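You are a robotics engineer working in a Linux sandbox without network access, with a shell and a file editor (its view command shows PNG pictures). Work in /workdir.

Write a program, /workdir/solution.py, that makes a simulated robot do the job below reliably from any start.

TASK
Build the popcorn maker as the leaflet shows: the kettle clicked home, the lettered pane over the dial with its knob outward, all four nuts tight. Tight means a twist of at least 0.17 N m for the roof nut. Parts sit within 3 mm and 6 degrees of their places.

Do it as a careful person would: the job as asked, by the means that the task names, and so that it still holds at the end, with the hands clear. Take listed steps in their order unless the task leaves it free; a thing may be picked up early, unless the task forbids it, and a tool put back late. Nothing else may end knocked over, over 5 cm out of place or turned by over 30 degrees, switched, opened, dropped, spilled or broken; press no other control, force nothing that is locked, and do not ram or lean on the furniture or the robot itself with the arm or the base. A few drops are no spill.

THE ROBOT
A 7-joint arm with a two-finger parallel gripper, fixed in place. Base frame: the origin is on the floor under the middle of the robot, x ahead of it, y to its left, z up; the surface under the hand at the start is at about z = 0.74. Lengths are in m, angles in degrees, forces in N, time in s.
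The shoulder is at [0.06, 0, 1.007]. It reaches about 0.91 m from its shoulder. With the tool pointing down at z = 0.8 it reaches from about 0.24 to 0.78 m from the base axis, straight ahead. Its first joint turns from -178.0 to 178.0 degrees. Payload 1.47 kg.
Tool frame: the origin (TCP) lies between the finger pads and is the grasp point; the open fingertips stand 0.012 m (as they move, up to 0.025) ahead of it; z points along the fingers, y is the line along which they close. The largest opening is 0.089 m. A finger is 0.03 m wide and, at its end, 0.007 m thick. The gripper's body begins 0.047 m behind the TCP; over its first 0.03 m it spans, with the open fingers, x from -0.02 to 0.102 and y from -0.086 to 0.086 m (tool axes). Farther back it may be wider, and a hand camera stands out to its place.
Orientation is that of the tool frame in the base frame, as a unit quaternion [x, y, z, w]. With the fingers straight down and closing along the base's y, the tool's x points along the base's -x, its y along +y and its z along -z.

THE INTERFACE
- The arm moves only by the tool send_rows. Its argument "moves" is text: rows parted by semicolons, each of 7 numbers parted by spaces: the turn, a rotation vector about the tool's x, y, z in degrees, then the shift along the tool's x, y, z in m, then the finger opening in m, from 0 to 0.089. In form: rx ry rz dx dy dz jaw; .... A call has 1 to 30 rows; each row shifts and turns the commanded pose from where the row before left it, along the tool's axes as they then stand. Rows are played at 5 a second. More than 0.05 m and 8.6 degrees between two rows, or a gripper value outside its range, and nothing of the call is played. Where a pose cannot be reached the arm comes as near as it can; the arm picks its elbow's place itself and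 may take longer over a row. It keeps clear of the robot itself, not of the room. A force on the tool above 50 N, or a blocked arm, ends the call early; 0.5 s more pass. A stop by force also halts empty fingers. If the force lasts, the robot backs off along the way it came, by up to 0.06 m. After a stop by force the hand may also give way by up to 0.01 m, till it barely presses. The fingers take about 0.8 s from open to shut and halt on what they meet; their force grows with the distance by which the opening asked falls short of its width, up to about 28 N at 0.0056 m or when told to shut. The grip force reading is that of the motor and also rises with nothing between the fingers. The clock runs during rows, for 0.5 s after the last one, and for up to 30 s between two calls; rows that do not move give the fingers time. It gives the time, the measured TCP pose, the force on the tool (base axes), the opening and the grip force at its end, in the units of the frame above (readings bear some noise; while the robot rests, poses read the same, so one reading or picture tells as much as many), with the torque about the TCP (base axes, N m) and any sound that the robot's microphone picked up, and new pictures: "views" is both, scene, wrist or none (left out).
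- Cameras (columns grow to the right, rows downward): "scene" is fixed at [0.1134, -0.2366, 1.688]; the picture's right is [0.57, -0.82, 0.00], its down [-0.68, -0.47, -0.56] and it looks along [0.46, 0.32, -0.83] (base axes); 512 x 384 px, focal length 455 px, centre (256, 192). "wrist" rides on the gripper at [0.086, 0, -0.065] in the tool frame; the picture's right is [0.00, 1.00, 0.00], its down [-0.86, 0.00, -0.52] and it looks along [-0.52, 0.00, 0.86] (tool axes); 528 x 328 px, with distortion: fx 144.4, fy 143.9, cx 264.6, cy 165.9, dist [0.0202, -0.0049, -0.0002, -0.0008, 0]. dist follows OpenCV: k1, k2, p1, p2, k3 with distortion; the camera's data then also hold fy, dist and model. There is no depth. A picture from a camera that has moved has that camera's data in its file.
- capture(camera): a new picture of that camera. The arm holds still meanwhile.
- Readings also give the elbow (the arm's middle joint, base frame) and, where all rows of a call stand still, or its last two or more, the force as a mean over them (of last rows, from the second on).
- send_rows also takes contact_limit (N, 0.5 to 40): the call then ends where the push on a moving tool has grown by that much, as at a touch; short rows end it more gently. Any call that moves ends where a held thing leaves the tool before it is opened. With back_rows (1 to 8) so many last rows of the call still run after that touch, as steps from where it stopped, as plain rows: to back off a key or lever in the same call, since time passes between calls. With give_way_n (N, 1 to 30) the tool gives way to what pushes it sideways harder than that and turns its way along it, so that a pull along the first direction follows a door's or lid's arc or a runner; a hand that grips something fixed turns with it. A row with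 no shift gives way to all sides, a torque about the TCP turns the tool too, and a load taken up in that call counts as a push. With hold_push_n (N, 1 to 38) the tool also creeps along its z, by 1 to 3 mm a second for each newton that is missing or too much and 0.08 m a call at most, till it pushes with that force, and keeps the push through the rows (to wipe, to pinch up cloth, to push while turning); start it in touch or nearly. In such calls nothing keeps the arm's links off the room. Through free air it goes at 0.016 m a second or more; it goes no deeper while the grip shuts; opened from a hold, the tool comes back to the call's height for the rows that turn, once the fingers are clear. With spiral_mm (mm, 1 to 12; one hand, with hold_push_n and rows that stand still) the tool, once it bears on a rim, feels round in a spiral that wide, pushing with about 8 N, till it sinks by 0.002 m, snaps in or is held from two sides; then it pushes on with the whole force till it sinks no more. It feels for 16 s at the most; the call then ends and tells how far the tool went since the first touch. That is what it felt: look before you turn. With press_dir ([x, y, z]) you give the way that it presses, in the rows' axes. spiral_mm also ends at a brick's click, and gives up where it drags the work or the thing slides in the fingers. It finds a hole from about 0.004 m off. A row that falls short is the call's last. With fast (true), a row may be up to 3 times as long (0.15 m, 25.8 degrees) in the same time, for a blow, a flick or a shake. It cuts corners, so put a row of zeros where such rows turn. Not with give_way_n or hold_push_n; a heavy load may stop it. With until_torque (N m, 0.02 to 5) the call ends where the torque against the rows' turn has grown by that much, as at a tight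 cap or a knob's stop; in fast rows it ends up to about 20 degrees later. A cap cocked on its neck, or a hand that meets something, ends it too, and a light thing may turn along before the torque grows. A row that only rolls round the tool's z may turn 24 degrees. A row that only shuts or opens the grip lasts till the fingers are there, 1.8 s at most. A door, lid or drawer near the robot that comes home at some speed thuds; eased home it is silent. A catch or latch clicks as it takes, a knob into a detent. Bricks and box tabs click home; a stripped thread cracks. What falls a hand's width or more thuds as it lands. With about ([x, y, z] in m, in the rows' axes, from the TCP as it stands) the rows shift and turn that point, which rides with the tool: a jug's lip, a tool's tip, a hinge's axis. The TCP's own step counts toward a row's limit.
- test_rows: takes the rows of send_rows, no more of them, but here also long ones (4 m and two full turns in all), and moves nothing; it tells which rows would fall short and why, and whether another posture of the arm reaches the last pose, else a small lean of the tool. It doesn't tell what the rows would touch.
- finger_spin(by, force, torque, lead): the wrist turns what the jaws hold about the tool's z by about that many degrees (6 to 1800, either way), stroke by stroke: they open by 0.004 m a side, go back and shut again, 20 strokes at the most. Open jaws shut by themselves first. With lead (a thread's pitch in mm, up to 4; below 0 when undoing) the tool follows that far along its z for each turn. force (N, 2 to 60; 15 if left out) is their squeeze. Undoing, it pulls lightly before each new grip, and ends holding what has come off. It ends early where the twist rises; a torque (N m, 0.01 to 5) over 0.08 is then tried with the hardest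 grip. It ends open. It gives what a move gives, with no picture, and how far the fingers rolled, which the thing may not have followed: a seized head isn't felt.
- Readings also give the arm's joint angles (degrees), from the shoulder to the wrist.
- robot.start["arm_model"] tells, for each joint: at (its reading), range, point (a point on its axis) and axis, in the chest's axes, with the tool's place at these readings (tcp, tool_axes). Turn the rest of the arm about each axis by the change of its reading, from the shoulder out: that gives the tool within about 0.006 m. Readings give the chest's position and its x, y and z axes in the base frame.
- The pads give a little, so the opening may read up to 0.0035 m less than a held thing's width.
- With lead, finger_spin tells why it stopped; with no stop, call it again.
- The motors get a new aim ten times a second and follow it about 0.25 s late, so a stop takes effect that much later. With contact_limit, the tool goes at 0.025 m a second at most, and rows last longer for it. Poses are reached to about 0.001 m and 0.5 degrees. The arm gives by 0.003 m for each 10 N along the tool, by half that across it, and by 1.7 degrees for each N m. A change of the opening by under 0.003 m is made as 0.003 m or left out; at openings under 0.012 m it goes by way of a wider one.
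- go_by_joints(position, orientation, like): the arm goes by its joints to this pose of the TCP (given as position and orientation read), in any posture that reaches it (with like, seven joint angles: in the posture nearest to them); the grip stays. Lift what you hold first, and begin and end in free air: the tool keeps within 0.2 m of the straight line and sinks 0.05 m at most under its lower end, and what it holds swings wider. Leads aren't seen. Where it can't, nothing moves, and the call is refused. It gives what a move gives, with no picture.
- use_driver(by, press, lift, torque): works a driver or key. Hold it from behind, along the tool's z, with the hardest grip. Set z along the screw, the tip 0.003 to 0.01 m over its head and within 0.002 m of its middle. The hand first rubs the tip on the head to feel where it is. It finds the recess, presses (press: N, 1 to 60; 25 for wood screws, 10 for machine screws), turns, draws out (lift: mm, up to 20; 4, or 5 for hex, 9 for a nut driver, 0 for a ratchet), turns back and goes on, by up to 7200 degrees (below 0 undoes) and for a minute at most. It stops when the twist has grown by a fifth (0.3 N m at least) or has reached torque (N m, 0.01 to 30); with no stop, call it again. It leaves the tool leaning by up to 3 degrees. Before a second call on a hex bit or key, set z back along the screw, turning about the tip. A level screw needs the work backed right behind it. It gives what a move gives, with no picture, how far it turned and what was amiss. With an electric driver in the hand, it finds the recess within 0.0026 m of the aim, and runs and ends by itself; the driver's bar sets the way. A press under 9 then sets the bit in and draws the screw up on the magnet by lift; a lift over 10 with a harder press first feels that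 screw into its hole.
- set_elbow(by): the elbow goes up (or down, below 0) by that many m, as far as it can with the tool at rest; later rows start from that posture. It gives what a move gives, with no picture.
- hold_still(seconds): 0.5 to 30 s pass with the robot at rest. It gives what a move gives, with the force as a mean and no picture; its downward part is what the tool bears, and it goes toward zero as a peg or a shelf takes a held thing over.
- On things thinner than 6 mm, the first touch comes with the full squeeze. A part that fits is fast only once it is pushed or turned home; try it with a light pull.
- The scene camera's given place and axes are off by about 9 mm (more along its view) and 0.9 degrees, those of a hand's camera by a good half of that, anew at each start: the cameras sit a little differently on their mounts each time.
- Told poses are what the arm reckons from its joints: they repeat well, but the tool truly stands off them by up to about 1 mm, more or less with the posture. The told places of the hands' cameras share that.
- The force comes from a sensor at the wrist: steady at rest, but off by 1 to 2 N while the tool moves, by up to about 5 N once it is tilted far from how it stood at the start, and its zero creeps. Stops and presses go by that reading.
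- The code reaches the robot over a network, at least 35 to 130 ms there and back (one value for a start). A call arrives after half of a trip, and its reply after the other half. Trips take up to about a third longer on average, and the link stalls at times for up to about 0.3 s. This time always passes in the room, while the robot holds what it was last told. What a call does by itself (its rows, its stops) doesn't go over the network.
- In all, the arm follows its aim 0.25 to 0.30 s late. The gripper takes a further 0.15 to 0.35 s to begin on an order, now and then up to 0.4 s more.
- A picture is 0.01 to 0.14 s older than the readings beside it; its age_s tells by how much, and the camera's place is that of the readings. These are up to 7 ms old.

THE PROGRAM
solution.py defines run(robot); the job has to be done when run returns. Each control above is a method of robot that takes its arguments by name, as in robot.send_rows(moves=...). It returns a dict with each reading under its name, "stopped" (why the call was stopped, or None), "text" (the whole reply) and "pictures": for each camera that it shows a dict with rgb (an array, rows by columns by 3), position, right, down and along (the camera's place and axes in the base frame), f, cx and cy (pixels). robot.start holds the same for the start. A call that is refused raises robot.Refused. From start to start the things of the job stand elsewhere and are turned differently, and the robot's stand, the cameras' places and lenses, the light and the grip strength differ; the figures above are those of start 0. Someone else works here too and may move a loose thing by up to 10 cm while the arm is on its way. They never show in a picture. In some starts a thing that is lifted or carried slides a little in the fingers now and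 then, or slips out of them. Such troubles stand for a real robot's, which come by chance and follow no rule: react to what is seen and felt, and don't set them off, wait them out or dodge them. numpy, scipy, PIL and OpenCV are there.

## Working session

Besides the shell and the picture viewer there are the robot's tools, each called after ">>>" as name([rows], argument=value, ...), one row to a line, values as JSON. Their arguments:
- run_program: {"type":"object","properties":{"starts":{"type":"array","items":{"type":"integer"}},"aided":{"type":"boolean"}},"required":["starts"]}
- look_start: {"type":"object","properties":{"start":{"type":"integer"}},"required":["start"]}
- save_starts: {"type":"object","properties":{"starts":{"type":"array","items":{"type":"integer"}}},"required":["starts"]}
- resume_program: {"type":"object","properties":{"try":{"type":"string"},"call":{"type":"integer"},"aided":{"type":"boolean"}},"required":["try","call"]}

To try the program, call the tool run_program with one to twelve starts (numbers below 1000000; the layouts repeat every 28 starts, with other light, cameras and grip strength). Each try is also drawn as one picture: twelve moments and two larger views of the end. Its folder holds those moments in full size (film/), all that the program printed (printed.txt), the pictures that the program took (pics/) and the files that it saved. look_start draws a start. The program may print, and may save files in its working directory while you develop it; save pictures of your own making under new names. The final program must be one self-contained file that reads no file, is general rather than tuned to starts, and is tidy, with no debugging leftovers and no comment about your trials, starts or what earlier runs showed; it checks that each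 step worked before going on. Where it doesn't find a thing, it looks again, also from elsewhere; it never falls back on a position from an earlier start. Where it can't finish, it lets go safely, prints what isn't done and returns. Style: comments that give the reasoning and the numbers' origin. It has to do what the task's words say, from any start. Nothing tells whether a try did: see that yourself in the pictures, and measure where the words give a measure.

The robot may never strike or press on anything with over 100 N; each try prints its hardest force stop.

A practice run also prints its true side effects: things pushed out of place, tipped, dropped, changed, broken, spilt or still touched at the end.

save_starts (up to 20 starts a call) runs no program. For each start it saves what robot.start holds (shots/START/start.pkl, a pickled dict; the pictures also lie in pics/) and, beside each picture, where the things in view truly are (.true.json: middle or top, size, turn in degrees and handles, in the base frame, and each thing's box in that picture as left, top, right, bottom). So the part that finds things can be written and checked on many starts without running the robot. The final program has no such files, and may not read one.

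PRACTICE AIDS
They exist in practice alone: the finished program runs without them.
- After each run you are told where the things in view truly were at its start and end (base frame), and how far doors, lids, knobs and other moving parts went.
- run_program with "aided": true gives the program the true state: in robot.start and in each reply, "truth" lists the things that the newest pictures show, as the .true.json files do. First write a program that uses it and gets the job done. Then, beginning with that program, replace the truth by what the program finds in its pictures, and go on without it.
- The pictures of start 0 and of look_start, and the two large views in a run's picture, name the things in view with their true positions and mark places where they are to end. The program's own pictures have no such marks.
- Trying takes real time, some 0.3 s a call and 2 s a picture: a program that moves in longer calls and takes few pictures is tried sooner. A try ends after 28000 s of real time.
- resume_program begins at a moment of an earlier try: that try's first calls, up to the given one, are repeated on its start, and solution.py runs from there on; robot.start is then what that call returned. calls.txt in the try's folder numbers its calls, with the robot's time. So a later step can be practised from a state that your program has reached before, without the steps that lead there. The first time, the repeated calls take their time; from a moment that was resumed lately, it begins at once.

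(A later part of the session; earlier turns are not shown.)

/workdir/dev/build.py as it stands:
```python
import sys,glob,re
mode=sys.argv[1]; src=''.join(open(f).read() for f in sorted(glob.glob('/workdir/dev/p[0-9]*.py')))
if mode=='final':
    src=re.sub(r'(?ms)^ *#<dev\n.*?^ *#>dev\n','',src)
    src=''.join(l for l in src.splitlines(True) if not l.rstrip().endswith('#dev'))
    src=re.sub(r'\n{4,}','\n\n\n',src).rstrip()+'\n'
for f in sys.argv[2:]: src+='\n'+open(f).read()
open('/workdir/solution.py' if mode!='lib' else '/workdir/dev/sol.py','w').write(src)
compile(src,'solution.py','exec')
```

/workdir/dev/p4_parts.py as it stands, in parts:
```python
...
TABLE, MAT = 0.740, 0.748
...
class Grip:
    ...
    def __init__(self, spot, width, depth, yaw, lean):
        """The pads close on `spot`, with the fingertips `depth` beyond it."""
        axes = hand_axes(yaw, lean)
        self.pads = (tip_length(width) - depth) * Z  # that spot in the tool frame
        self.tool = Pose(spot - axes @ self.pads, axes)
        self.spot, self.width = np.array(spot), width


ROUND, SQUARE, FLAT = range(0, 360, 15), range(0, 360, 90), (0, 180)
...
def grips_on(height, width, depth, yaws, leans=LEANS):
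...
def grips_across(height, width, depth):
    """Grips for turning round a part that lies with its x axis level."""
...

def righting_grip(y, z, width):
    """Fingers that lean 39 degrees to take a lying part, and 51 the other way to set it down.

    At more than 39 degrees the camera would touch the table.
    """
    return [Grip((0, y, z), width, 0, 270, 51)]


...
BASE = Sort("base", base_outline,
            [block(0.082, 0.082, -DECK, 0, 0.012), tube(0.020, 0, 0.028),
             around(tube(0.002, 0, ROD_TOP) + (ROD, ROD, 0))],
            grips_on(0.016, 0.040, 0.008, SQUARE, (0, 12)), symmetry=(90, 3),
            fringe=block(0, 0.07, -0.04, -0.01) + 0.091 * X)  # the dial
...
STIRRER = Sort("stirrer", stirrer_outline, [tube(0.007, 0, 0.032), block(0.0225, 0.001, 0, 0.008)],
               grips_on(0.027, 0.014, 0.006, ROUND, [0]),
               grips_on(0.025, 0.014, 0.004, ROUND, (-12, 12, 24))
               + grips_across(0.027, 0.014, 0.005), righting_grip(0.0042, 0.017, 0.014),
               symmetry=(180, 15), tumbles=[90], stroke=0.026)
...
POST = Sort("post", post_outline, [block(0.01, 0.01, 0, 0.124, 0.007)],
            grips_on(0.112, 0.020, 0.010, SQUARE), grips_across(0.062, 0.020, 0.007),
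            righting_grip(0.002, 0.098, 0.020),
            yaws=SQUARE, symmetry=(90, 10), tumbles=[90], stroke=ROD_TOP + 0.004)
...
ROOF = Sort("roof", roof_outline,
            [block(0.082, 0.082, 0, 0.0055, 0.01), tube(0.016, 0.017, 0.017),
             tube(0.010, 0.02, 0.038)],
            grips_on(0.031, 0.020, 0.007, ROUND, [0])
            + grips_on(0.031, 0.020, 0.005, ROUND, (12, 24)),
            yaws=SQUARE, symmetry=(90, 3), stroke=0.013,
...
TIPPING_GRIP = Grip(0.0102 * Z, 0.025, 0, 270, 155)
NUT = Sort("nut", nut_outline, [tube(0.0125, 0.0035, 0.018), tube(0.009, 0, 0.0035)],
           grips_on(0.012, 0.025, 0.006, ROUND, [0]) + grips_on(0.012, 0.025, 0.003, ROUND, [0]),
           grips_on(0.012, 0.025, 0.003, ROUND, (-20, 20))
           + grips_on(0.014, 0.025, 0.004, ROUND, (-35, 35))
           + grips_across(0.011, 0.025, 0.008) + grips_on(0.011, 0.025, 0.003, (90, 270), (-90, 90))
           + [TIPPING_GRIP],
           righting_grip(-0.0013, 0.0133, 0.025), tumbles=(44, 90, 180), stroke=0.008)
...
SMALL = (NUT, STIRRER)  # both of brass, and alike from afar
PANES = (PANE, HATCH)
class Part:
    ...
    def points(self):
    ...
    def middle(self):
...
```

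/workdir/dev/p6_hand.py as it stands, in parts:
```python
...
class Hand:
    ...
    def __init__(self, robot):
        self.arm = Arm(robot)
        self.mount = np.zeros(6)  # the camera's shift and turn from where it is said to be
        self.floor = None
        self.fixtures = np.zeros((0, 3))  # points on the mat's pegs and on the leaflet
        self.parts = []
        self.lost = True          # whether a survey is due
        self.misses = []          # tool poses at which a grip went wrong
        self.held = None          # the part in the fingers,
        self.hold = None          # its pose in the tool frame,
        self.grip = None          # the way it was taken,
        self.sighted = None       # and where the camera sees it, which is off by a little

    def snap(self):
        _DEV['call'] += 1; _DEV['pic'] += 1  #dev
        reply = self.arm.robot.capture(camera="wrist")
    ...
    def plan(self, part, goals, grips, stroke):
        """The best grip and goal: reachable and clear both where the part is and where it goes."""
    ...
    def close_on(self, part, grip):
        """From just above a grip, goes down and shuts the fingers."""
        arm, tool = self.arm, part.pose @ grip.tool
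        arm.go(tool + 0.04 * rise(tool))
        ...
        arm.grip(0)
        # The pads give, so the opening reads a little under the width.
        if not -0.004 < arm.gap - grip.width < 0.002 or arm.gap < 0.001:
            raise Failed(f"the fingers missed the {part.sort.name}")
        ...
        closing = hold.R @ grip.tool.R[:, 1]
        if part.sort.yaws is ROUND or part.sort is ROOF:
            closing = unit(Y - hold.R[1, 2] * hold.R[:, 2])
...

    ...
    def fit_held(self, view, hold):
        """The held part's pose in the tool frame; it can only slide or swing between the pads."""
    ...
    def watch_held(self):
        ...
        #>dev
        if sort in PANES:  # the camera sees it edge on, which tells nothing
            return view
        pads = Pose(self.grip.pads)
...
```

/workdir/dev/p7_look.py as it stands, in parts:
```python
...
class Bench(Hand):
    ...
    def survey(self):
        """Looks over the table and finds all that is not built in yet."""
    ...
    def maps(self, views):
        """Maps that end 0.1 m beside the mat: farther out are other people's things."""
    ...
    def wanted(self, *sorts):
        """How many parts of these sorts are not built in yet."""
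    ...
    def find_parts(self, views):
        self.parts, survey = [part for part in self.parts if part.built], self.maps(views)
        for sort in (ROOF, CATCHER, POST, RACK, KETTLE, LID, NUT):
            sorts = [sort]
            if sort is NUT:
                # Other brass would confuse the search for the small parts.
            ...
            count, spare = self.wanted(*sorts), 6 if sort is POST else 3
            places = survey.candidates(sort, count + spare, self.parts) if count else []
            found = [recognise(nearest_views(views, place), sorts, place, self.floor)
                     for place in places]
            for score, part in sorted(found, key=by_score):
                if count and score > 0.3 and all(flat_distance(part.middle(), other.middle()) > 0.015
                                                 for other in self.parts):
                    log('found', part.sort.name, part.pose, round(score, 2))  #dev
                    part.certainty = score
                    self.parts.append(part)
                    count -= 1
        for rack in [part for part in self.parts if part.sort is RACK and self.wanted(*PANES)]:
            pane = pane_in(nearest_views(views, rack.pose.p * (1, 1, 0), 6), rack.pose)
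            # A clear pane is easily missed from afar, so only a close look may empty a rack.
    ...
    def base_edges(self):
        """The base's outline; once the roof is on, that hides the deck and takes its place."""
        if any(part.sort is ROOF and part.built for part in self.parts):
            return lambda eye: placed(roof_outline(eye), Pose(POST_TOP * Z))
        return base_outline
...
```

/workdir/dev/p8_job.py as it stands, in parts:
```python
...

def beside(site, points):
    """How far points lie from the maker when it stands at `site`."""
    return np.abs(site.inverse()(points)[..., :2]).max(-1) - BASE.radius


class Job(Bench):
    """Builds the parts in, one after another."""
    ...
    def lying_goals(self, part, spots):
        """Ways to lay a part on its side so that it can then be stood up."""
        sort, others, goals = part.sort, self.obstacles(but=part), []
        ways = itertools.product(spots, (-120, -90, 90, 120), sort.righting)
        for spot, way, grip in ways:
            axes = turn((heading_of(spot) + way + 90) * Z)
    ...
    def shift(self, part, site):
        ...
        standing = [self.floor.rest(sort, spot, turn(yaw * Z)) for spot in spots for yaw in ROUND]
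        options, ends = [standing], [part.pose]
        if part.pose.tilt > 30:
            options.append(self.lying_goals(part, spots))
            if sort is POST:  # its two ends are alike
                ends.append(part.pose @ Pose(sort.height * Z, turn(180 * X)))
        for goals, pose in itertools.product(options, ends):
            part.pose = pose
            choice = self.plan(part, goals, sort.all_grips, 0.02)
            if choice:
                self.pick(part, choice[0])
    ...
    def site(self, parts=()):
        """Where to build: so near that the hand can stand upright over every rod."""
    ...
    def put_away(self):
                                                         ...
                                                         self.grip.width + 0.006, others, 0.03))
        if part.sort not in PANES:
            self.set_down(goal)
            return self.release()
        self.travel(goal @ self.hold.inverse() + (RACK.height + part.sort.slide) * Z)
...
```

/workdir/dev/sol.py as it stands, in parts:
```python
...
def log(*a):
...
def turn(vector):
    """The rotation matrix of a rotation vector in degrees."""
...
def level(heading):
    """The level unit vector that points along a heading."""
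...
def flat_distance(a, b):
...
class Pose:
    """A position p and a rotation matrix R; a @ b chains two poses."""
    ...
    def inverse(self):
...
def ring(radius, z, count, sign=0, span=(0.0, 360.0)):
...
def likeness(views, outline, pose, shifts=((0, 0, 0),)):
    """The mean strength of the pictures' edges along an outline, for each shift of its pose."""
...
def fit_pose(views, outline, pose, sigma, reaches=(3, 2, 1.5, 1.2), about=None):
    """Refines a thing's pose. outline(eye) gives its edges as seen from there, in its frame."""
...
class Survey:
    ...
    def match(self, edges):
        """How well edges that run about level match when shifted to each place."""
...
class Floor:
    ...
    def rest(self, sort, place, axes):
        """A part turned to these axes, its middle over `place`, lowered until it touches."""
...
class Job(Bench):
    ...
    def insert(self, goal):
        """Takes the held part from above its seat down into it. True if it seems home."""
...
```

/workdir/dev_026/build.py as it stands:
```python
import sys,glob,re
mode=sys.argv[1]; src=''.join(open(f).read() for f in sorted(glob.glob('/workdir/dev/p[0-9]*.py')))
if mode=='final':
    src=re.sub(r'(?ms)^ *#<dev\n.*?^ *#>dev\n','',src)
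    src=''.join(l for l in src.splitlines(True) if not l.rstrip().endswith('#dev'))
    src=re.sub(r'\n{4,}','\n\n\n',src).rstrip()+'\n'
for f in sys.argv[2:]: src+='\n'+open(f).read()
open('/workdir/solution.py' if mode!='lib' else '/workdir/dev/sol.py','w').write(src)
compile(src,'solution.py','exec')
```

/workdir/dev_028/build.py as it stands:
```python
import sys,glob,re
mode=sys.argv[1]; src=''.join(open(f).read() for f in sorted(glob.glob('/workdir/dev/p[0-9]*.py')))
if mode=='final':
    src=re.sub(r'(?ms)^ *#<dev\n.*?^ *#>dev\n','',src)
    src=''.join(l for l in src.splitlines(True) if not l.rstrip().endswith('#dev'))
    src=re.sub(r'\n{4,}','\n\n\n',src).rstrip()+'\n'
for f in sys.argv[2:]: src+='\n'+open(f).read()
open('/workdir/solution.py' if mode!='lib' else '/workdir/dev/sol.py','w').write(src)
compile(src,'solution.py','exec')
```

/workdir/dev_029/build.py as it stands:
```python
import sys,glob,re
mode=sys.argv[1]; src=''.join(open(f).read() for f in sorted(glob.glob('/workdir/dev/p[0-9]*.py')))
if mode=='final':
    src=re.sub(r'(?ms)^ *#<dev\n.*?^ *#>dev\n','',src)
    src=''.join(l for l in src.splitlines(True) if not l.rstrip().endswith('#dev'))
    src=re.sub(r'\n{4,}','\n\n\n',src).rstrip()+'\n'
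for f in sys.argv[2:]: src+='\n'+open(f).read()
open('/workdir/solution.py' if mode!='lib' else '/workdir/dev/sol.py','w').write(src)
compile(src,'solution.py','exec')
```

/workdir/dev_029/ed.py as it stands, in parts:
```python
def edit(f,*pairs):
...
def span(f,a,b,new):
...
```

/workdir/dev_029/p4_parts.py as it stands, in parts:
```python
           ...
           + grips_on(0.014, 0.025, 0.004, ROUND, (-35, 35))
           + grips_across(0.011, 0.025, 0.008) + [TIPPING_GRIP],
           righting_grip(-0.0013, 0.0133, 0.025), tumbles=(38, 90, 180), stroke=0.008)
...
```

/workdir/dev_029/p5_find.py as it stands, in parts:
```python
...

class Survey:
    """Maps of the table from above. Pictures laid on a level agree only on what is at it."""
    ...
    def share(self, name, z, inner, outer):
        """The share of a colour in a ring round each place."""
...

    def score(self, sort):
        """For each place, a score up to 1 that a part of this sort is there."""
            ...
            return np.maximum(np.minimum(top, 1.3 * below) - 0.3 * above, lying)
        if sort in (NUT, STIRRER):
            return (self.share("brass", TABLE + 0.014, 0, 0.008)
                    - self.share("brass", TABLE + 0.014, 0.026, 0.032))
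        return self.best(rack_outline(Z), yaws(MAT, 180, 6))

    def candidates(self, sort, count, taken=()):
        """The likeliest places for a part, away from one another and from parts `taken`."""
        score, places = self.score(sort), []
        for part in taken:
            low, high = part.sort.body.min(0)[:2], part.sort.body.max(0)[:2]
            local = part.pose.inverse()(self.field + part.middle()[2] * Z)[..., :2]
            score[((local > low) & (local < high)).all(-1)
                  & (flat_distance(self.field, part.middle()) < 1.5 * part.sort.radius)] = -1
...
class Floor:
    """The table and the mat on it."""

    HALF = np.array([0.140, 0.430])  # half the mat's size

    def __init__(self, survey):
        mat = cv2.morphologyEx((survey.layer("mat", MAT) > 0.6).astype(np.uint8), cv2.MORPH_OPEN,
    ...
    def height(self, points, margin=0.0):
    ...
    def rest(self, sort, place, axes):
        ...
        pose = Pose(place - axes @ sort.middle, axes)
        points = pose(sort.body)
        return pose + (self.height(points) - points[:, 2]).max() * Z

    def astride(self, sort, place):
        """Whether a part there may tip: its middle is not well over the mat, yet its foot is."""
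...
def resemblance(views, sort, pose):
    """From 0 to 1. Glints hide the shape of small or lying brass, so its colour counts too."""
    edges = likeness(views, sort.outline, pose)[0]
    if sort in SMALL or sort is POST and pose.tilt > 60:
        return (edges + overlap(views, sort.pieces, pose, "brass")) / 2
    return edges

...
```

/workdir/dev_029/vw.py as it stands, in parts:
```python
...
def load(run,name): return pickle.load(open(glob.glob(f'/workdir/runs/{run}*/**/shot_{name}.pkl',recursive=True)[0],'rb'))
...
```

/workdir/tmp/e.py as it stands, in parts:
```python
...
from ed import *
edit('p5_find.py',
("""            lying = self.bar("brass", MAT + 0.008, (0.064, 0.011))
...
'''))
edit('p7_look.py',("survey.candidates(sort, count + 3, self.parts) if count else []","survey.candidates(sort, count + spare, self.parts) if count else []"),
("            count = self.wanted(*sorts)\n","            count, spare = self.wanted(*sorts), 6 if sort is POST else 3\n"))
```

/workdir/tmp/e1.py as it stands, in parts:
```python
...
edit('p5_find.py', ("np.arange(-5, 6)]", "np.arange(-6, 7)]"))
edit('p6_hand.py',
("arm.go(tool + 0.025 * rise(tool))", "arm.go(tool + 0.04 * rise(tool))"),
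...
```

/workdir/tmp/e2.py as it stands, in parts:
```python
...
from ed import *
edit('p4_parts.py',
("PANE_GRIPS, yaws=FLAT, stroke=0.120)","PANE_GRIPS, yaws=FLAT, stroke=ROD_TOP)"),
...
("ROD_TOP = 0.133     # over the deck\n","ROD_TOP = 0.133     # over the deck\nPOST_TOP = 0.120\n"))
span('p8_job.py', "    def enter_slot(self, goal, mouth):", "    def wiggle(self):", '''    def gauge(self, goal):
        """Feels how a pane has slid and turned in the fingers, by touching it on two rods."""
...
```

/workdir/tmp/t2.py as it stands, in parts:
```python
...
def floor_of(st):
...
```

```bash
cd /workdir && cat > tmp/n3.py <<'E'
import sys; sys.path.insert(0,'/workdir/tmp')
from t2 import *
out=[]
for run in sys.argv[1:]:
    st=int(run[9:]); fl=floor_of(st)
    for l in open(f'/workdir/runs/{run}/log.txt'):
        m=re.match(r'\[\d+s c\d+ p(\d+)\] inspect (nut) <([\d.-]+) ([\d.-]+) [\d.]+ yaw (\S+) tilt (\S+)> (\S+)',l)
        if not m or float(m[7])<.5 or float(m[6]) not in (0,180): continue
        p=int(m[1]); V=load(run,range(p-2,p+1)); pos=np.array([float(m[3]),float(m[4]),0])
        pose=fl.rest(NUT,pos,turn(180*X)); pose,_=fit_pose(V,nut_outline,pose,(.002,.002,0,0,0,0))
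        out.append(f"{st}:{p}:{m[6][:-2]} {likeness(V,lambda eye:ring(0.009,0,24),pose)[0]:.2f}")
print('  '.join(out))
E
python3 tmp/n3.py 030_start112 030_start114 029_start223 030_start116 030_start124 029_start199 029_start209 029_start204 029_start210 029_start215
```

```text
112:35:0 -0.01  112:68:0 0.04  112:71:0 0.02  112:74:0 -0.02  112:118:0 -0.00  112:121:0 0.02  112:124:0 0.02  112:141:0 0.03  112:144:0 -0.01  112:147:0 0.04  112:165:180 0.50  112:178:0 0.02  112:181:0 -0.01  112:184:180 0.48  112:187:0 0.02  112:202:0 0.00  114:35:0 0.24  114:40:0 -0.02  114:60:0 0.02  114:66:0 0.07  114:111:0 0.11  223:104:0 0.15  223:114:0 0.01  223:140:0 0.01  223:146:0 0.02  223:158:180 0.08  116:35:0 0.02  116:51:0 -0.04  116:71:0 0.02  116:74:0 -0.05  116:110:0 0.22  116:128:0 0.00  124:35:0 0.33  124:40:0 0.05  124:60:0 -0.04  124:63:0 -0.02  124:102:0 -0.03  124:114:0 0.06  199:17:0 -0.00  199:20:0 0.28  199:117:0 0.05  199:123:0 0.09  199:129:0 0.03  199:135:0 0.03  209:17:0 0.02  209:20:0 -0.04  209:37:0 0.00  209:40:0 0.02  209:148:0 -0.03  209:157:0 -0.03  209:166:0 -0.03  204:17:0 0.15  204:20:0 -0.02  204:23:0 -0.02  204:117:0 -0.03  204:123:0 0.02  204:129:0 -0.02  204:135:0 -0.00  210:95:0 0.15  210:101:0 0.01  210:107:0 0.02  210:113:0 0.03  215:17:0 0.04  215:23:0 0.03  215:26:0 0.18  215:113:0 0.03  215:119:0 -0.01  215:125:0 -0.04  215:131:0 0.00
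```

```bash
cd /workdir && python3 - <<'E'
import sys; sys.path.insert(0,'dev')
from ed import *
edit('p5_find.py',
("""    edges = likeness(views, sort.outline, pose)[0]
    if sort in SMALL or""","""    edges = likeness(views, sort.outline, pose)[0]
    if sort is NUT and pose.tilt > 150:  # only the collar tells it from an upright one
        edges = min(edges, 0.15 + likeness(views, lambda eye: ring(0.009, 0, 24), pose)[0])
    if sort in SMALL or"""),
("""        if sort in (NUT, STIRRER):
            return (self.share("brass", TABLE + 0.014, 0, 0.008)
                    - self.share("brass", TABLE + 0.014, 0.026, 0.032))
""","""        if sort in SMALL:
            return self.brass_spots(TABLE)
"""),
("""    def score(self, sort):""","""    def brass_spots(self, z):
        \"\"\"For each place, how much a small brass thing stands out there on a level.\"\"\"
        return (self.share("brass", z + 0.014, 0, 0.008)
                - self.share("brass", z + 0.014, 0.026, 0.032))

    def score(self, sort):"""),
("""    def candidates(self, sort, count, taken=()):""","""    def candidates(self, sort, count, taken=(), roof=None):"""),
("""        score, places = self.score(sort), []
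""","""        score, places = self.score(sort), []
        if roof:  # a nut may have fallen onto its flat brim, which is 0.04 m wide
            inward = -beside(roof, self.field)
            score = np.where(inward > 0, self.brass_spots(roof.p[2]) * (inward < 0.04), score)
"""),
("""class Survey:""","""def beside(site, points):
    \"\"\"How far points lie from the maker when it stands at `site`.\"\"\"
    return np.abs(site.inverse()(points)[..., :2]).max(-1) - BASE.radius


class Survey:"""),
("""    HALF = np.array([0.140, 0.430])  # half the mat's size
""","""    HALF = np.array([0.140, 0.430])  # half the mat's size
    roof = None                      # the pose of the roof's upper face, once it is on
"""),
('''    """The table and the mat on it."""''','''    """What things rest on: the table, the mat on it, and in the end the maker's roof."""'''),
("""        points = pose(sort.body)
        return pose + (self.height(points) - points[:, 2]).max() * Z
""","""        points = pose(sort.body)
        under = self.roof.p[2] if self.roof and beside(self.roof, place) < 0 else self.height(points)
        return pose + (under - points[:, 2]).max() * Z
"""))
span('p8_job.py','def beside(','class Job','')
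edit('p7_look.py',
("""        self.parts, survey = [part for part in self.parts if part.built], self.maps(views)
""","""        self.parts, survey = [part for part in self.parts if part.built], self.maps(views)
        roof = self.floor.roof = None if self.wanted(ROOF) else self.base.pose + 0.1255 * Z
        under_roof = [part for part in self.parts if roof and part.sort is not NUT]
"""),
("""            places = survey.candidates(sort, count + spare, self.parts) if count else []
""","""            taken = [part for part in self.parts if part not in under_roof]
            places = survey.candidates(sort, count + spare, taken, roof) if count else []
"""),
("""                if count and score > 0.3 and all(flat_distance(part.middle(), other.middle()) > 0.015
                                                 for other in self.parts):
""","""                apart = [flat_distance(part.middle(), other.middle()) > 0.015 for other in taken]
                if count and score > 0.3 and all(apart):
"""),
("""                    self.parts.append(part)
                    count -= 1
""","""                    self.parts.append(part)
                    taken.append(part)
                    count -= 1
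"""),
("""        if any(part.sort is ROOF and part.built for part in self.parts):
            return lambda""","""        if not self.wanted(ROOF):
            return lambda"""))
edit('p4_parts.py',
("""        self.spot, self.width = np.array(spot), width
""","""        self.spot, self.width = np.array(spot), width
        self.exact = True  # whether the part stays as it is when the fingers shut
"""),
("""def righting_grip(""","""def snatching_grips(nut):
    \"\"\"Grips from all sides on a nut however it lies; at most it is 0.03 m across.\"\"\"
    grips = grips_on(0, 0.030, 0.003, ROUND, (0, -20, 20, -35, 35))
    for grip in grips:
        grip.tool = nut.pose.inverse() @ Pose(nut.middle()) @ grip.tool
        grip.spot, grip.exact = nut.sort.middle, False
    return grips


def righting_grip("""),
("""           + grips_across(0.011, 0.025, 0.008) + grips_on(0.011, 0.025, 0.003, (90, 270), (-90, 90))
           + [TIPPING_GRIP],""","""           + grips_across(0.011, 0.025, 0.008) + [TIPPING_GRIP],"""))
edit('p6_hand.py',
("""        if not -0.004 < arm.gap - grip.width < 0.002 or arm.gap < 0.001:""",
"""        least = max(0.001, grip.width - 0.004 if grip.exact else grip.width / 2)
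        if not least < arm.gap < grip.width + 0.002:"""),
("""        if part.sort.yaws is ROUND or part.sort is ROOF:""","""        if grip.exact and (part.sort.yaws is ROUND or part.sort is ROOF):"""),
("""        if part.sort not in PANES:
            self.sighted, _ = self.fit_held(self.snap(), self.hold)
""","""        self.sighted = None
        if grip.exact and part.sort not in PANES:  # the camera sees a pane only edge on
            self.sighted, _ = self.fit_held(self.snap(), self.hold)
"""),
("""        if sort in PANES:  # the camera sees it edge on, which tells nothing
""","""        if self.sighted is None:
"""))
edit('p8_job.py',
("""        ways = itertools.product(spots, (-120, -90, 90, 120), sort.righting)
""","""        spots = [spot for spot in spots if flat_distance(spot, part.middle()) > 0.03]
        ways = itertools.product(spots, (-120, -90, 90, 120), sort.righting)
"""),
("""        options, ends = [standing], [part.pose]
        if part.pose.tilt > 30:
            options.append(self.lying_goals(part, spots))
            if sort is POST:  # its two ends are alike
                ends.append(part.pose @ Pose(sort.height * Z, turn(180 * X)))
        for goals, pose in itertools.product(options, ends):
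            part.pose = pose
            choice = self.plan(part, goals, sort.all_grips, 0.02)
""","""        options, ends = [(standing, sort.all_grips)], [part.pose]
        if part.pose.tilt > 30:
            options.append((self.lying_goals(part, spots), sort.all_grips))
            if sort is POST:  # its two ends are alike
                ends.append(part.pose @ Pose(sort.height * Z, turn(180 * X)))
        if sort is NUT:
            options.append(([self.floor.rest(sort, spot, turn(yaw * Z) @ part.pose.R)
                             for spot in spots for yaw in ROUND], snatching_grips(part)))
        for (goals, grips), pose in itertools.product(options, ends):
            part.pose = pose
            choice = self.plan(part, goals, grips, 0.02)
"""))
E
grep -n "roofed" dev/p*.py; python3 dev/build.py dev dev/stage2.py
```

```text
dev/p6_hand.py:79:        roofed = any(part.sort is ROOF and part.built for part in self.parts)
dev/p6_hand.py:80:        skyline = MAT + DECK + ROD_TOP + (0.030 if roofed else 0)
```

>>> run_program(starts=[112,114,116,117,118,119,124,125], aided=true)

```text
start 112: the program ran to its end; ended at 248 s after 126 calls; force stops 0; side effects: none; picture: runs/031_start112/film.png
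truly, at the start (base frame, m): popcorn maker base middle [0.664, 0.09, 0.839], turned -90.0 degrees; popcorn catcher middle [0.64, 0.287, 0.76], turned -75.0 degrees; kernel stirrer middle [0.466, -0.258, 0.756], turned 106.0 degrees; kettle lid middle [0.569, -0.099, 0.759], turned 148.0 degrees; corner post middle [0.523, 0.475, 0.81], turned -90.0 degrees; corner post middle [0.523, 0.405, 0.81], turned -90.0 degrees; corner post middle [0.523, 0.335, 0.81], turned -90.0 degrees; corner post middle [0.523, 0.265, 0.81], turned -90.0 degrees; side pane middle [0.726, -0.23, 0.807], turned -90.0 degrees; side pane middle [0.661, -0.23, 0.807], turned -90.0 degrees; side pane middle [0.596, -0.23, 0.807], turned -90.0 degrees; hatch pane middle [0.525, -0.23, 0.807], turned -90.0 degrees; popcorn maker roof middle [0.645, 0.481, 0.767], turned -6.0 degrees; popping kettle middle [0.719, -0.095, 0.772], turned -147.0 degrees; roof nut middle [0.414, 0.098, 0.749], turned -110.0 degrees; roof nut middle [0.464, 0.008, 0.749], turned -177.0 degrees
truly, at the end (base frame, m): popcorn maker base middle [0.664, 0.09, 0.839], turned -90.0 degrees; popcorn catcher middle [0.64, 0.287, 0.76], turned -75.0 degrees; kernel stirrer middle [0.466, -0.258, 0.756], turned 106.0 degrees; kettle lid middle [0.569, -0.099, 0.759], turned 148.0 degrees; corner post middle [0.523, 0.475, 0.81], turned -90.0 degrees; corner post middle [0.523, 0.405, 0.81], turned -90.0 degrees; corner post middle [0.523, 0.335, 0.81], turned -90.0 degrees; corner post middle [0.523, 0.265, 0.81], turned -90.0 degrees; side pane middle [0.557, -0.054, 0.764], turned -126.0 degrees; side pane middle [0.677, -0.024, 0.799], turned -28.0 degrees; side pane middle [0.596, -0.23, 0.807], turned -90.0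 degrees; hatch pane middle [0.522, -0.238, 0.815], turned -91.0 degrees; popcorn maker roof middle [0.645, 0.481, 0.767], turned -6.0 degrees; popping kettle middle [0.719, -0.095, 0.772], turned -147.0 degrees; roof nut middle [0.414, 0.098, 0.749], turned -110.0 degrees; roof nut middle [0.464, 0.008, 0.749], turned -177.0 degrees

start 114: the program ran to its end; ended at 284 s after 141 calls; force stops 0; side effects: none; picture: runs/031_start114/film.png
truly, at the start (base frame, m): popcorn maker base middle [0.664, -0.06, 0.839], turned -90.0 degrees; popcorn catcher middle [0.635, 0.104, 0.76], turned -76.0 degrees; kernel stirrer middle [0.414, -0.145, 0.756], turned -92.0 degrees; kettle lid middle [0.56, -0.243, 0.759], turned 16.0 degrees; corner post middle [0.523, 0.325, 0.81], turned -90.0 degrees; corner post middle [0.523, 0.255, 0.81], turned -90.0 degrees; corner post middle [0.523, 0.185, 0.81], turned -90.0 degrees; corner post middle [0.523, 0.115, 0.81], turned -90.0 degrees; side pane middle [0.726, -0.38, 0.807], turned -90.0 degrees; side pane middle [0.661, -0.38, 0.807], turned -90.0 degrees; side pane middle [0.596, -0.38, 0.807], turned -90.0 degrees; hatch pane middle [0.525, -0.38, 0.807], turned -90.0 degrees; popcorn maker roof middle [0.663, 0.31, 0.767], turned -103.0 degrees; popping kettle middle [0.728, -0.213, 0.772], turned 158.0 degrees; roof nut middle [0.468, -0.16, 0.749], turned -46.0 degrees; roof nut middle [0.405, -0.07, 0.749], turned -68.0 degrees
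truly, at the end (base frame, m): popcorn maker base middle [0.664, -0.06, 0.839], turned -90.0 degrees; popcorn catcher middle [0.635, 0.104, 0.76], turned -76.0 degrees; kernel stirrer middle [0.414, -0.145, 0.756], turned -92.0 degrees; kettle lid middle [0.56, -0.243, 0.759], turned 16.0 degrees; corner post middle [0.523, 0.325, 0.81], turned -90.0 degrees; corner post middle [0.523, 0.255, 0.81], turned -90.0 degrees; corner post middle [0.523, 0.185, 0.81], turned -90.0 degrees; corner post middle [0.523, 0.115, 0.81], turned -90.0 degrees; side pane middle [0.726, -0.38, 0.807], turned -90.0 degrees; side pane middle [0.672, -0.14, 0.8], turned -75.0 degrees; side pane middle [0.627, -0.367, 0.765], turned -89.0 degrees; hatch pane middle [0.525, -0.38, 0.807], turned -90.0 degrees; popcorn maker roof middle [0.663, 0.31, 0.767], turned -103.0 degrees; popping kettle middle [0.728, -0.214, 0.772], turned 158.0 degrees; roof nut middle [0.468, -0.16, 0.749], turned -46.0 degrees; roof nut middle [0.405, -0.07, 0.749], turned -68.0 degrees

start 116: the program ran to its end; ended at 247 s after 124 calls; force stops 0; side effects: none; picture: runs/031_start116/film.png
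truly, at the start (base frame, m): popcorn maker base middle [0.664, 0.04, 0.839], turned -90.0 degrees; popcorn catcher middle [0.678, 0.21, 0.76], turned -90.0 degrees; kernel stirrer middle [0.429, 0.034, 0.756], turned 175.0 degrees; kettle lid middle [0.544, -0.129, 0.761], turned -162.0 degrees; corner post middle [0.523, 0.425, 0.81], turned -90.0 degrees; corner post middle [0.523, 0.355, 0.81], turned -90.0 degrees; corner post middle [0.523, 0.285, 0.81], turned -90.0 degrees; corner post middle [0.523, 0.215, 0.81], turned -90.0 degrees; side pane middle [0.731, -0.28, 0.807], turned -90.0 degrees; side pane middle [0.666, -0.28, 0.807], turned -90.0 degrees; side pane middle [0.601, -0.28, 0.807], turned -90.0 degrees; hatch pane middle [0.525, -0.28, 0.807], turned -90.0 degrees; popcorn maker roof middle [0.668, 0.375, 0.767], turned -90.0 degrees; popping kettle middle [0.747, -0.101, 0.772], turned -70.0 degrees; roof nut middle [0.428, -0.071, 0.749], turned 23.0 degrees; roof nut middle [0.431, 0.204, 0.749], turned 88.0 degrees
truly, at the end (base frame, m): popcorn maker base middle [0.664, 0.04, 0.839], turned -90.0 degrees; popcorn catcher middle [0.678, 0.21, 0.76], turned -90.0 degrees; kernel stirrer middle [0.429, 0.034, 0.756], turned 175.0 degrees; kettle lid middle [0.544, -0.129, 0.761], turned -162.0 degrees; corner post middle [0.523, 0.425, 0.81], turned -90.0 degrees; corner post middle [0.523, 0.355, 0.81], turned -90.0 degrees; corner post middle [0.523, 0.285, 0.81], turned -90.0 degrees; corner post middle [0.523, 0.215, 0.81], turned -90.0 degrees; side pane middle [0.662, -0.245, 0.765], turned -90.0 degrees; side pane middle [0.657, -0.08, 0.78], turned -7.0 degrees; side pane middle [0.594, -0.281, 0.807], turned -90.0 degrees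; hatch pane middle [0.524, -0.28, 0.807], turned -90.0 degrees; popcorn maker roof middle [0.668, 0.375, 0.767], turned -90.0 degrees; popping kettle middle [0.747, -0.101, 0.772], turned -70.0 degrees; roof nut middle [0.428, -0.071, 0.749], turned 23.0 degrees; roof nut middle [0.431, 0.204, 0.749], turned 88.0 degrees

start 117: the program ran to its end; ended at 244 s after 126 calls; force stops 0; side effects: none; picture: runs/031_start117/film.png
truly, at the start (base frame, m): popcorn maker base middle [0.644, 0.042, 0.839], turned -90.0 degrees; popcorn catcher middle [0.591, 0.198, 0.76], turned -99.0 degrees; kernel stirrer middle [0.408, 0.131, 0.756], turned -65.0 degrees; kettle lid middle [0.544, -0.093, 0.759], turned 76.0 degrees; corner post middle [0.501, 0.426, 0.81], turned -90.0 degrees; corner post middle [0.501, 0.356, 0.81], turned -90.0 degrees; corner post middle [0.502, 0.286, 0.81], turned -90.0 degrees; corner post middle [0.502, 0.216, 0.81], turned -90.0 degrees; side pane middle [0.707, -0.278, 0.807], turned -90.0 degrees; side pane middle [0.642, -0.278, 0.807], turned -90.0 degrees; side pane middle [0.577, -0.279, 0.807], turned -90.0 degrees; hatch pane middle [0.505, -0.279, 0.807], turned -90.0 degrees; popcorn maker roof middle [0.646, 0.377, 0.767], turned -90.0 degrees; popping kettle middle [0.757, -0.133, 0.769], turned 14.0 degrees; roof nut middle [0.504, 0.036, 0.757], turned -13.0 degrees; roof nut middle [0.468, -0.066, 0.757], turned -75.0 degrees
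truly, at the end (base frame, m): popcorn maker base middle [0.644, 0.042, 0.839], turned -90.0 degrees; popcorn catcher middle [0.591, 0.198, 0.76], turned -99.0 degrees; kernel stirrer middle [0.408, 0.131, 0.756], turned -65.0 degrees; kettle lid middle [0.544, -0.093, 0.759], turned 76.0 degrees; corner post middle [0.501, 0.426, 0.81], turned -90.0 degrees; corner post middle [0.501, 0.356, 0.81], turned -90.0 degrees; corner post middle [0.502, 0.286, 0.81], turned -90.0 degrees; corner post middle [0.502, 0.216, 0.81], turned -90.0 degrees; side pane middle [0.582, -0.05, 0.804], turned 50.0 degrees; side pane middle [0.644, 0.143, 0.793], turned 5.0 degrees; side pane middle [0.583, -0.279, 0.807], turned -90.0 degrees; hatch pane middle [0.555, -0.205, 0.804], turned -93.0 degrees; popcorn maker roof middle [0.646, 0.377, 0.767], turned -90.0 degrees; popping kettle middle [0.757, -0.133, 0.769], turned 14.0 degrees; roof nut middle [0.504, 0.036, 0.757], turned -13.0 degrees; roof nut middle [0.468, -0.066, 0.757], turned -75.0 degrees

start 118: the program ran to its end; ended at 275 s after 139 calls; force stops 0; side effects: none; picture: runs/031_start118/film.png
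truly, at the start (base frame, m): popcorn maker base middle [0.664, -0.06, 0.839], turned -90.0 degrees; popcorn catcher middle [0.71, 0.114, 0.76], turned -176.0 degrees; kernel stirrer middle [0.337, -0.147, 0.756], turned -79.0 degrees; kettle lid middle [0.567, -0.259, 0.759], turned -101.0 degrees; corner post middle [0.523, 0.325, 0.81], turned -90.0 degrees; corner post middle [0.523, 0.255, 0.81], turned -90.0 degrees; corner post middle [0.523, 0.185, 0.81], turned -90.0 degrees; corner post middle [0.523, 0.115, 0.81], turned -90.0 degrees; side pane middle [0.726, -0.38, 0.807], turned -90.0 degrees; side pane middle [0.661, -0.38, 0.807], turned -90.0 degrees; side pane middle [0.596, -0.38, 0.807], turned -90.0 degrees; hatch pane middle [0.525, -0.38, 0.807], turned -90.0 degrees; popcorn maker roof middle [0.668, 0.275, 0.767], turned -90.0 degrees; popping kettle middle [0.701, -0.186, 0.772], turned 84.0 degrees; roof nut middle [0.459, -0.026, 0.753], turned -93.0 degrees; roof nut middle [0.464, -0.169, 0.752], turned -87.0 degrees
truly, at the end (base frame, m): popcorn maker base middle [0.664, -0.06, 0.839], turned -90.0 degrees; popcorn catcher middle [0.71, 0.114, 0.76], turned -176.0 degrees; kernel stirrer middle [0.337, -0.147, 0.756], turned -79.0 degrees; kettle lid middle [0.567, -0.259, 0.759], turned -101.0 degrees; corner post middle [0.523, 0.325, 0.81], turned -90.0 degrees; corner post middle [0.523, 0.255, 0.81], turned -90.0 degrees; corner post middle [0.523, 0.185, 0.81], turned -90.0 degrees; corner post middle [0.523, 0.115, 0.81], turned -90.0 degrees; side pane middle [0.726, -0.38, 0.807], turned -90.0 degrees; side pane middle [0.6, -0.34, 0.807], turned -90.0 degrees; hatch pane middle [0.524, -0.38, 0.807], turned -90.0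 degrees; popcorn maker roof middle [0.668, 0.275, 0.767], turned -90.0 degrees; popping kettle middle [0.701, -0.186, 0.772], turned 84.0 degrees; roof nut middle [0.459, -0.026, 0.753], turned -93.0 degrees; roof nut middle [0.464, -0.169, 0.752], turned -87.0 degrees; roof nut middle [0.485, 0.056, 0.757], turned 110.0 degrees

start 119: the program ran to its end; ended at 241 s after 126 calls; force stops 0; side effects: none; picture: runs/031_start119/film.png
truly, at the start (base frame, m): popcorn maker base middle [0.593, 0.11, 0.839], turned -96.0 degrees; popcorn catcher middle [0.68, 0.348, 0.76], turned 22.0 degrees; kernel stirrer middle [0.465, -0.055, 0.76], turned -167.0 degrees; kettle lid middle [0.761, 0.078, 0.759], turned 137.0 degrees; corner post middle [0.523, 0.525, 0.81], turned -90.0 degrees; corner post middle [0.523, 0.455, 0.81], turned -90.0 degrees; corner post middle [0.523, 0.385, 0.81], turned -90.0 degrees; corner post middle [0.523, 0.315, 0.81], turned -90.0 degrees; side pane middle [0.726, -0.18, 0.807], turned -90.0 degrees; side pane middle [0.661, -0.18, 0.807], turned -90.0 degrees; side pane middle [0.596, -0.18, 0.807], turned -90.0 degrees; hatch pane middle [0.525, -0.18, 0.807], turned -90.0 degrees; popcorn maker roof middle [0.639, 0.522, 0.767], turned 173.0 degrees; popping kettle middle [0.678, -0.047, 0.772], turned -122.0 degrees; roof nut middle [0.532, 0.256, 0.757], turned -117.0 degrees; roof nut middle [0.398, 0.258, 0.749], turned -89.0 degrees
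truly, at the end (base frame, m): popcorn maker base middle [0.593, 0.11, 0.839], turned -96.0 degrees; popcorn catcher middle [0.68, 0.348, 0.76], turned 22.0 degrees; kernel stirrer middle [0.465, -0.055, 0.76], turned -167.0 degrees; kettle lid middle [0.761, 0.078, 0.759], turned 137.0 degrees; corner post middle [0.523, 0.525, 0.81], turned -90.0 degrees; corner post middle [0.523, 0.455, 0.81], turned -90.0 degrees; corner post middle [0.523, 0.385, 0.81], turned -90.0 degrees; corner post middle [0.523, 0.315, 0.81], turned -90.0 degrees; side pane middle [0.684, -0.079, 0.8], turned -34.0 degrees; side pane middle [0.629, -0.061, 0.794], turned 40.0 degrees; side pane middle [0.596, -0.18, 0.807], turned -90.0 degrees; hatch pane middle [0.523, -0.181, 0.807], turned -90.0 degrees; popcorn maker roof middle [0.639, 0.522, 0.767], turned 173.0 degrees; popping kettle middle [0.679, -0.046, 0.772], turned -121.0 degrees; roof nut middle [0.532, 0.256, 0.757], turned -117.0 degrees; roof nut middle [0.398, 0.258, 0.749], turned -89.0 degrees

start 124: the program ran to its end; ended at 253 s after 126 calls; force stops 0; side effects: none; picture: runs/031_start124/film.png
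truly, at the start (base frame, m): popcorn maker base middle [0.664, 0.058, 0.839], turned -90.0 degrees; popcorn catcher middle [0.633, 0.271, 0.76], turned -114.0 degrees; kernel stirrer middle [0.528, -0.029, 0.764], turned -21.0 degrees; kettle lid middle [0.589, -0.149, 0.759], turned -137.0 degrees; corner post middle [0.52, 0.442, 0.81], turned -90.0 degrees; corner post middle [0.521, 0.372, 0.81], turned -90.0 degrees; corner post middle [0.521, 0.302, 0.81], turned -90.0 degrees; corner post middle [0.522, 0.232, 0.81], turned -90.0 degrees; side pane middle [0.728, -0.262, 0.807], turned -90.0 degrees; side pane middle [0.663, -0.262, 0.807], turned -90.0 degrees; side pane middle [0.598, -0.263, 0.807], turned -90.0 degrees; hatch pane middle [0.527, -0.263, 0.807], turned -90.0 degrees; popcorn maker roof middle [0.676, 0.446, 0.767], turned -175.0 degrees; popping kettle middle [0.744, -0.155, 0.772], turned -72.0 degrees; roof nut middle [0.39, 0.075, 0.749], turned -139.0 degrees; roof nut middle [0.532, 0.152, 0.757], turned -176.0 degrees
truly, at the end (base frame, m): popcorn maker base middle [0.664, 0.058, 0.839], turned -90.0 degrees; popcorn catcher middle [0.633, 0.271, 0.76], turned -114.0 degrees; kernel stirrer middle [0.525, -0.022, 0.764], turned -35.0 degrees; kettle lid middle [0.589, -0.15, 0.759], turned -136.0 degrees; corner post middle [0.52, 0.442, 0.81], turned -90.0 degrees; corner post middle [0.521, 0.372, 0.81], turned -90.0 degrees; corner post middle [0.521, 0.302, 0.81], turned -90.0 degrees; corner post middle [0.522, 0.232, 0.81], turned -90.0 degrees; side pane middle [0.655, -0.098, 0.755], turned -15.0 degrees; side pane middle [0.687, -0.081, 0.775], turned -82.0 degrees; side pane middle [0.598, -0.263, 0.807], turned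 -90.0 degrees; hatch pane middle [0.543, -0.088, 0.756], turned 25.0 degrees; popcorn maker roof middle [0.676, 0.446, 0.767], turned -175.0 degrees; popping kettle middle [0.744, -0.155, 0.772], turned -72.0 degrees; roof nut middle [0.39, 0.075, 0.749], turned -139.0 degrees; roof nut middle [0.532, 0.152, 0.757], turned -176.0 degrees

start 125: the program ran to its end; ended at 241 s after 120 calls; force stops 0; side effects: none; picture: runs/031_start125/film.png
truly, at the start (base frame, m): popcorn maker base middle [0.664, 0.04, 0.839], turned -90.0 degrees; popcorn catcher middle [0.653, 0.204, 0.76], turned -165.0 degrees; kernel stirrer middle [0.527, -0.096, 0.764], turned 105.0 degrees; kettle lid middle [0.618, -0.125, 0.759], turned -90.0 degrees; corner post middle [0.523, 0.425, 0.81], turned -90.0 degrees; corner post middle [0.523, 0.355, 0.81], turned -90.0 degrees; corner post middle [0.523, 0.285, 0.81], turned -90.0 degrees; corner post middle [0.523, 0.215, 0.81], turned -90.0 degrees; side pane middle [0.726, -0.28, 0.807], turned -90.0 degrees; side pane middle [0.661, -0.28, 0.807], turned -90.0 degrees; side pane middle [0.596, -0.28, 0.807], turned -90.0 degrees; hatch pane middle [0.525, -0.28, 0.807], turned -90.0 degrees; popcorn maker roof middle [0.648, 0.384, 0.767], turned 87.0 degrees; popping kettle middle [0.728, -0.113, 0.772], turned 5.0 degrees; roof nut middle [0.448, -0.102, 0.749], turned -168.0 degrees; roof nut middle [0.46, 0.221, 0.752], turned 84.0 degrees
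truly, at the end (base frame, m): popcorn maker base middle [0.664, 0.04, 0.839], turned -90.0 degrees; popcorn catcher middle [0.653, 0.204, 0.76], turned -165.0 degrees; kernel stirrer middle [0.527, -0.096, 0.764], turned 105.0 degrees; kettle lid middle [0.618, -0.125, 0.759], turned -90.0 degrees; corner post middle [0.523, 0.425, 0.81], turned -90.0 degrees; corner post middle [0.523, 0.355, 0.81], turned -90.0 degrees; corner post middle [0.523, 0.285, 0.81], turned -90.0 degrees; corner post middle [0.523, 0.215, 0.81], turned -90.0 degrees; side pane middle [0.777, -0.243, 0.757], turned -124.0 degrees; side pane middle [0.6, -0.263, 0.807], turned -90.0 degrees; side pane middle [0.593, -0.28, 0.807], turned -90.0 degrees; hatch pane middle [0.524, -0.28, 0.807], turned -90.0 degrees; popcorn maker roof middle [0.648, 0.384, 0.767], turned 87.0 degrees; popping kettle middle [0.728, -0.113, 0.772], turned 5.0 degrees; roof nut middle [0.448, -0.102, 0.749], turned -168.0 degrees; roof nut middle [0.46, 0.221, 0.752], turned 84.0 degrees
```

```bash
cd /workdir; python3 - <<'E'
import glob,json,cv2,numpy as np
ims=[]
for d in sorted(glob.glob('runs/031_*')):
    f=sorted(glob.glob(d+'/pics/*scene.png'))[-1]; im=cv2.imread(f); p=json.load(open(f[:-4]+'.json'))
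    P=np.array([.63,-.17,.78])-p['position']; u=p['cx']+p['f']*(P@p['right'])/(P@p['along']); v=p['cy']+p['f']*(P@p['down'])/(P@p['along'])
    s=2.0; M=np.array([[s,0,200-s*u],[0,s,200-s*v]]); o=cv2.warpAffine(im,M,(400,400),flags=cv2.INTER_CUBIC); cv2.putText(o,d[-3:],(2,14),0,.5,(255,0,255),1); ims.append(o)
cv2.imwrite('tmp/a.png',np.vstack([np.hstack(ims[:4]),np.hstack(ims[4:])]))
E
for d in runs/031_*; do echo $d; grep "DROP\|STAGE" $d/log.txt | cut -c1-150; done; grep -h TRUTH runs/031_start112/log.txt | tail -1 | cut -c1-700
```

```text
runs/031_start112
[155s c63 p25] DROP side pane 11 18 <0.6717 -0.0749 1.0839 yaw -37.7 tilt 170.5> None thud
[182s c78 p29] DROP side pane 12 18 <0.6620 0.0271 1.0816 yaw -30.1 tilt 179.1> None thud
[226s c102 p36] DROP lettered pane 0 14 <0.5272 -0.2298 0.9270 yaw -90.2 tilt 177.4> None None
runs/031_start114
[178s c73 p28] DROP side pane 11 19 <0.6457 -0.1601 1.0847 yaw -41.6 tilt 170.8> None thud
[225s c97 p35] DROP side pane 5 19 <0.5750 -0.3650 1.0802 yaw -89.9 tilt 178.0> None thud
[252s c115 p42] STAGE the hand cannot get at the side pane
runs/031_start116
[155s c61 p25] DROP side pane 12 18 <0.6515 -0.1024 1.0810 yaw -30.1 tilt 179.3> None thud
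[183s c75 p29] DROP side pane 0 18 <0.6026 -0.2792 0.9268 yaw -90.1 tilt 177.9> None None
[227s c100 p36] DROP side pane 4 19 <0.6732 -0.2508 1.0802 yaw -89.2 tilt 155.9> None thud
runs/031_start117
[151s c62 p25] DROP side pane 10 19 <0.6561 -0.1501 1.0832 yaw -48.6 tilt 170.8> None thud
[179s c76 p29] DROP side pane 14 18 <0.6451 0.0430 1.0810 yaw -15.0 tilt 179.7> None thud
[224s c102 p36] DROP lettered pane 5 14 <0.5184 -0.2391 1.0812 yaw -90.0 tilt 177.6> None thud
runs/031_start118
[171s c71 p28] DROP side pane 4 19 <0.6246 -0.3564 1.0799 yaw -91.1 tilt 167.8> None thud
[217s c95 p35] STAGE the fingers missed the side pane
[246s c115 p41] STAGE the hand cannot get at the side pane
runs/031_start119
[150s c61 p25] DROP side pane 7 19 <0.6591 -0.1311 1.0816 yaw -76.0 tilt 177.9> None None
[177s c76 p29] DROP side pane 2 18 <0.6533 -0.1804 1.0042 yaw -89.8 tilt 175.1> None thud
[221s c102 p36] DROP lettered pane 0 13 <0.5280 -0.1803 0.9279 yaw -89.9 tilt 177.1> None None
runs/031_start124
[155s c62 p25] DROP side pane 14 19 <0.6686 -0.0605 1.0829 yaw -20.6 tilt 169.7> None thud
[184s c76 p29] DROP side pane 8 18 <0.6516 -0.1285 1.0812 yaw -59.7 tilt 178.4> None thud
[232s c102 p36] DROP lettered pane 10 14 <0.5852 -0.0224 1.0814 yaw -89.6 tilt 179.2> None thud
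runs/031_start125
[156s c63 p25] DROP side pane 7 19 <0.6672 -0.2011 1.0844 yaw -69.7 tilt 169.5> None thud
[185s c78 p29] DROP side pane 4 18 <0.6345 -0.2672 1.0810 yaw -90.1 tilt 177.8> None thud
[214s c93 p33] STAGE the fingers missed the side pane
[227s c103 p37] TRUTH [{'name': 'side pane', 'centre': [0.557, -0.054, 0.764], 'size': [0.117, 0.003, 0.119], 'yaw': -126.0, 'tilt': 105, 'foot_top_z': [0.747, 0.782]}, {'name': 'side pane', 'centre': [0.677, -0.024, 0.799], 'size': [0.117, 0.003, 0.119], 'yaw': -28.0, 'tilt': 91, 'foot_top_z': [0.796, 0.802]}, {'name': 'side pane', 'centre': [0.596, -0.23, 0.807], 'size': [0.117, 0.003, 0.119], 'yaw': -90.0, 'tilt': 2, 'foot_top_z': [0.748, 0.867]}, {'name': 'hatch pane', 'centre': [0.522, -0.238, 0.815], 'size': [0.117, 0.015, 0.119], 'yaw': -91.0, 'tilt': 11, 'foot_top_z': [0.747, 0.884]}]
```

View /workdir/tmp/a.png

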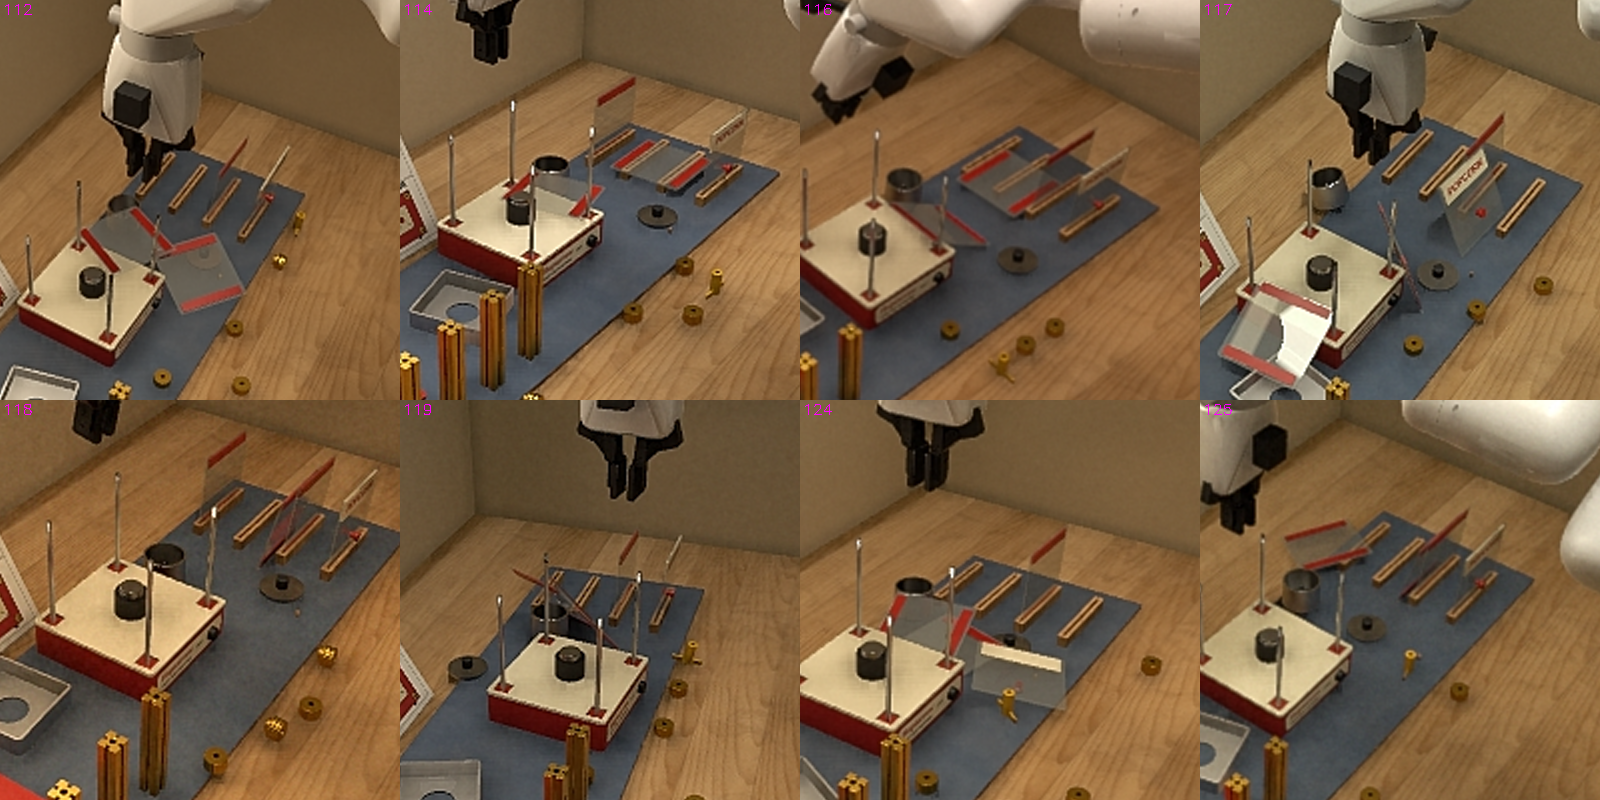

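```bash
cd /workdir
python3 dev/build.py dev && python3 -c "import ast;ast.parse(open('solution.py').read())"
```

```text
(no output)
```

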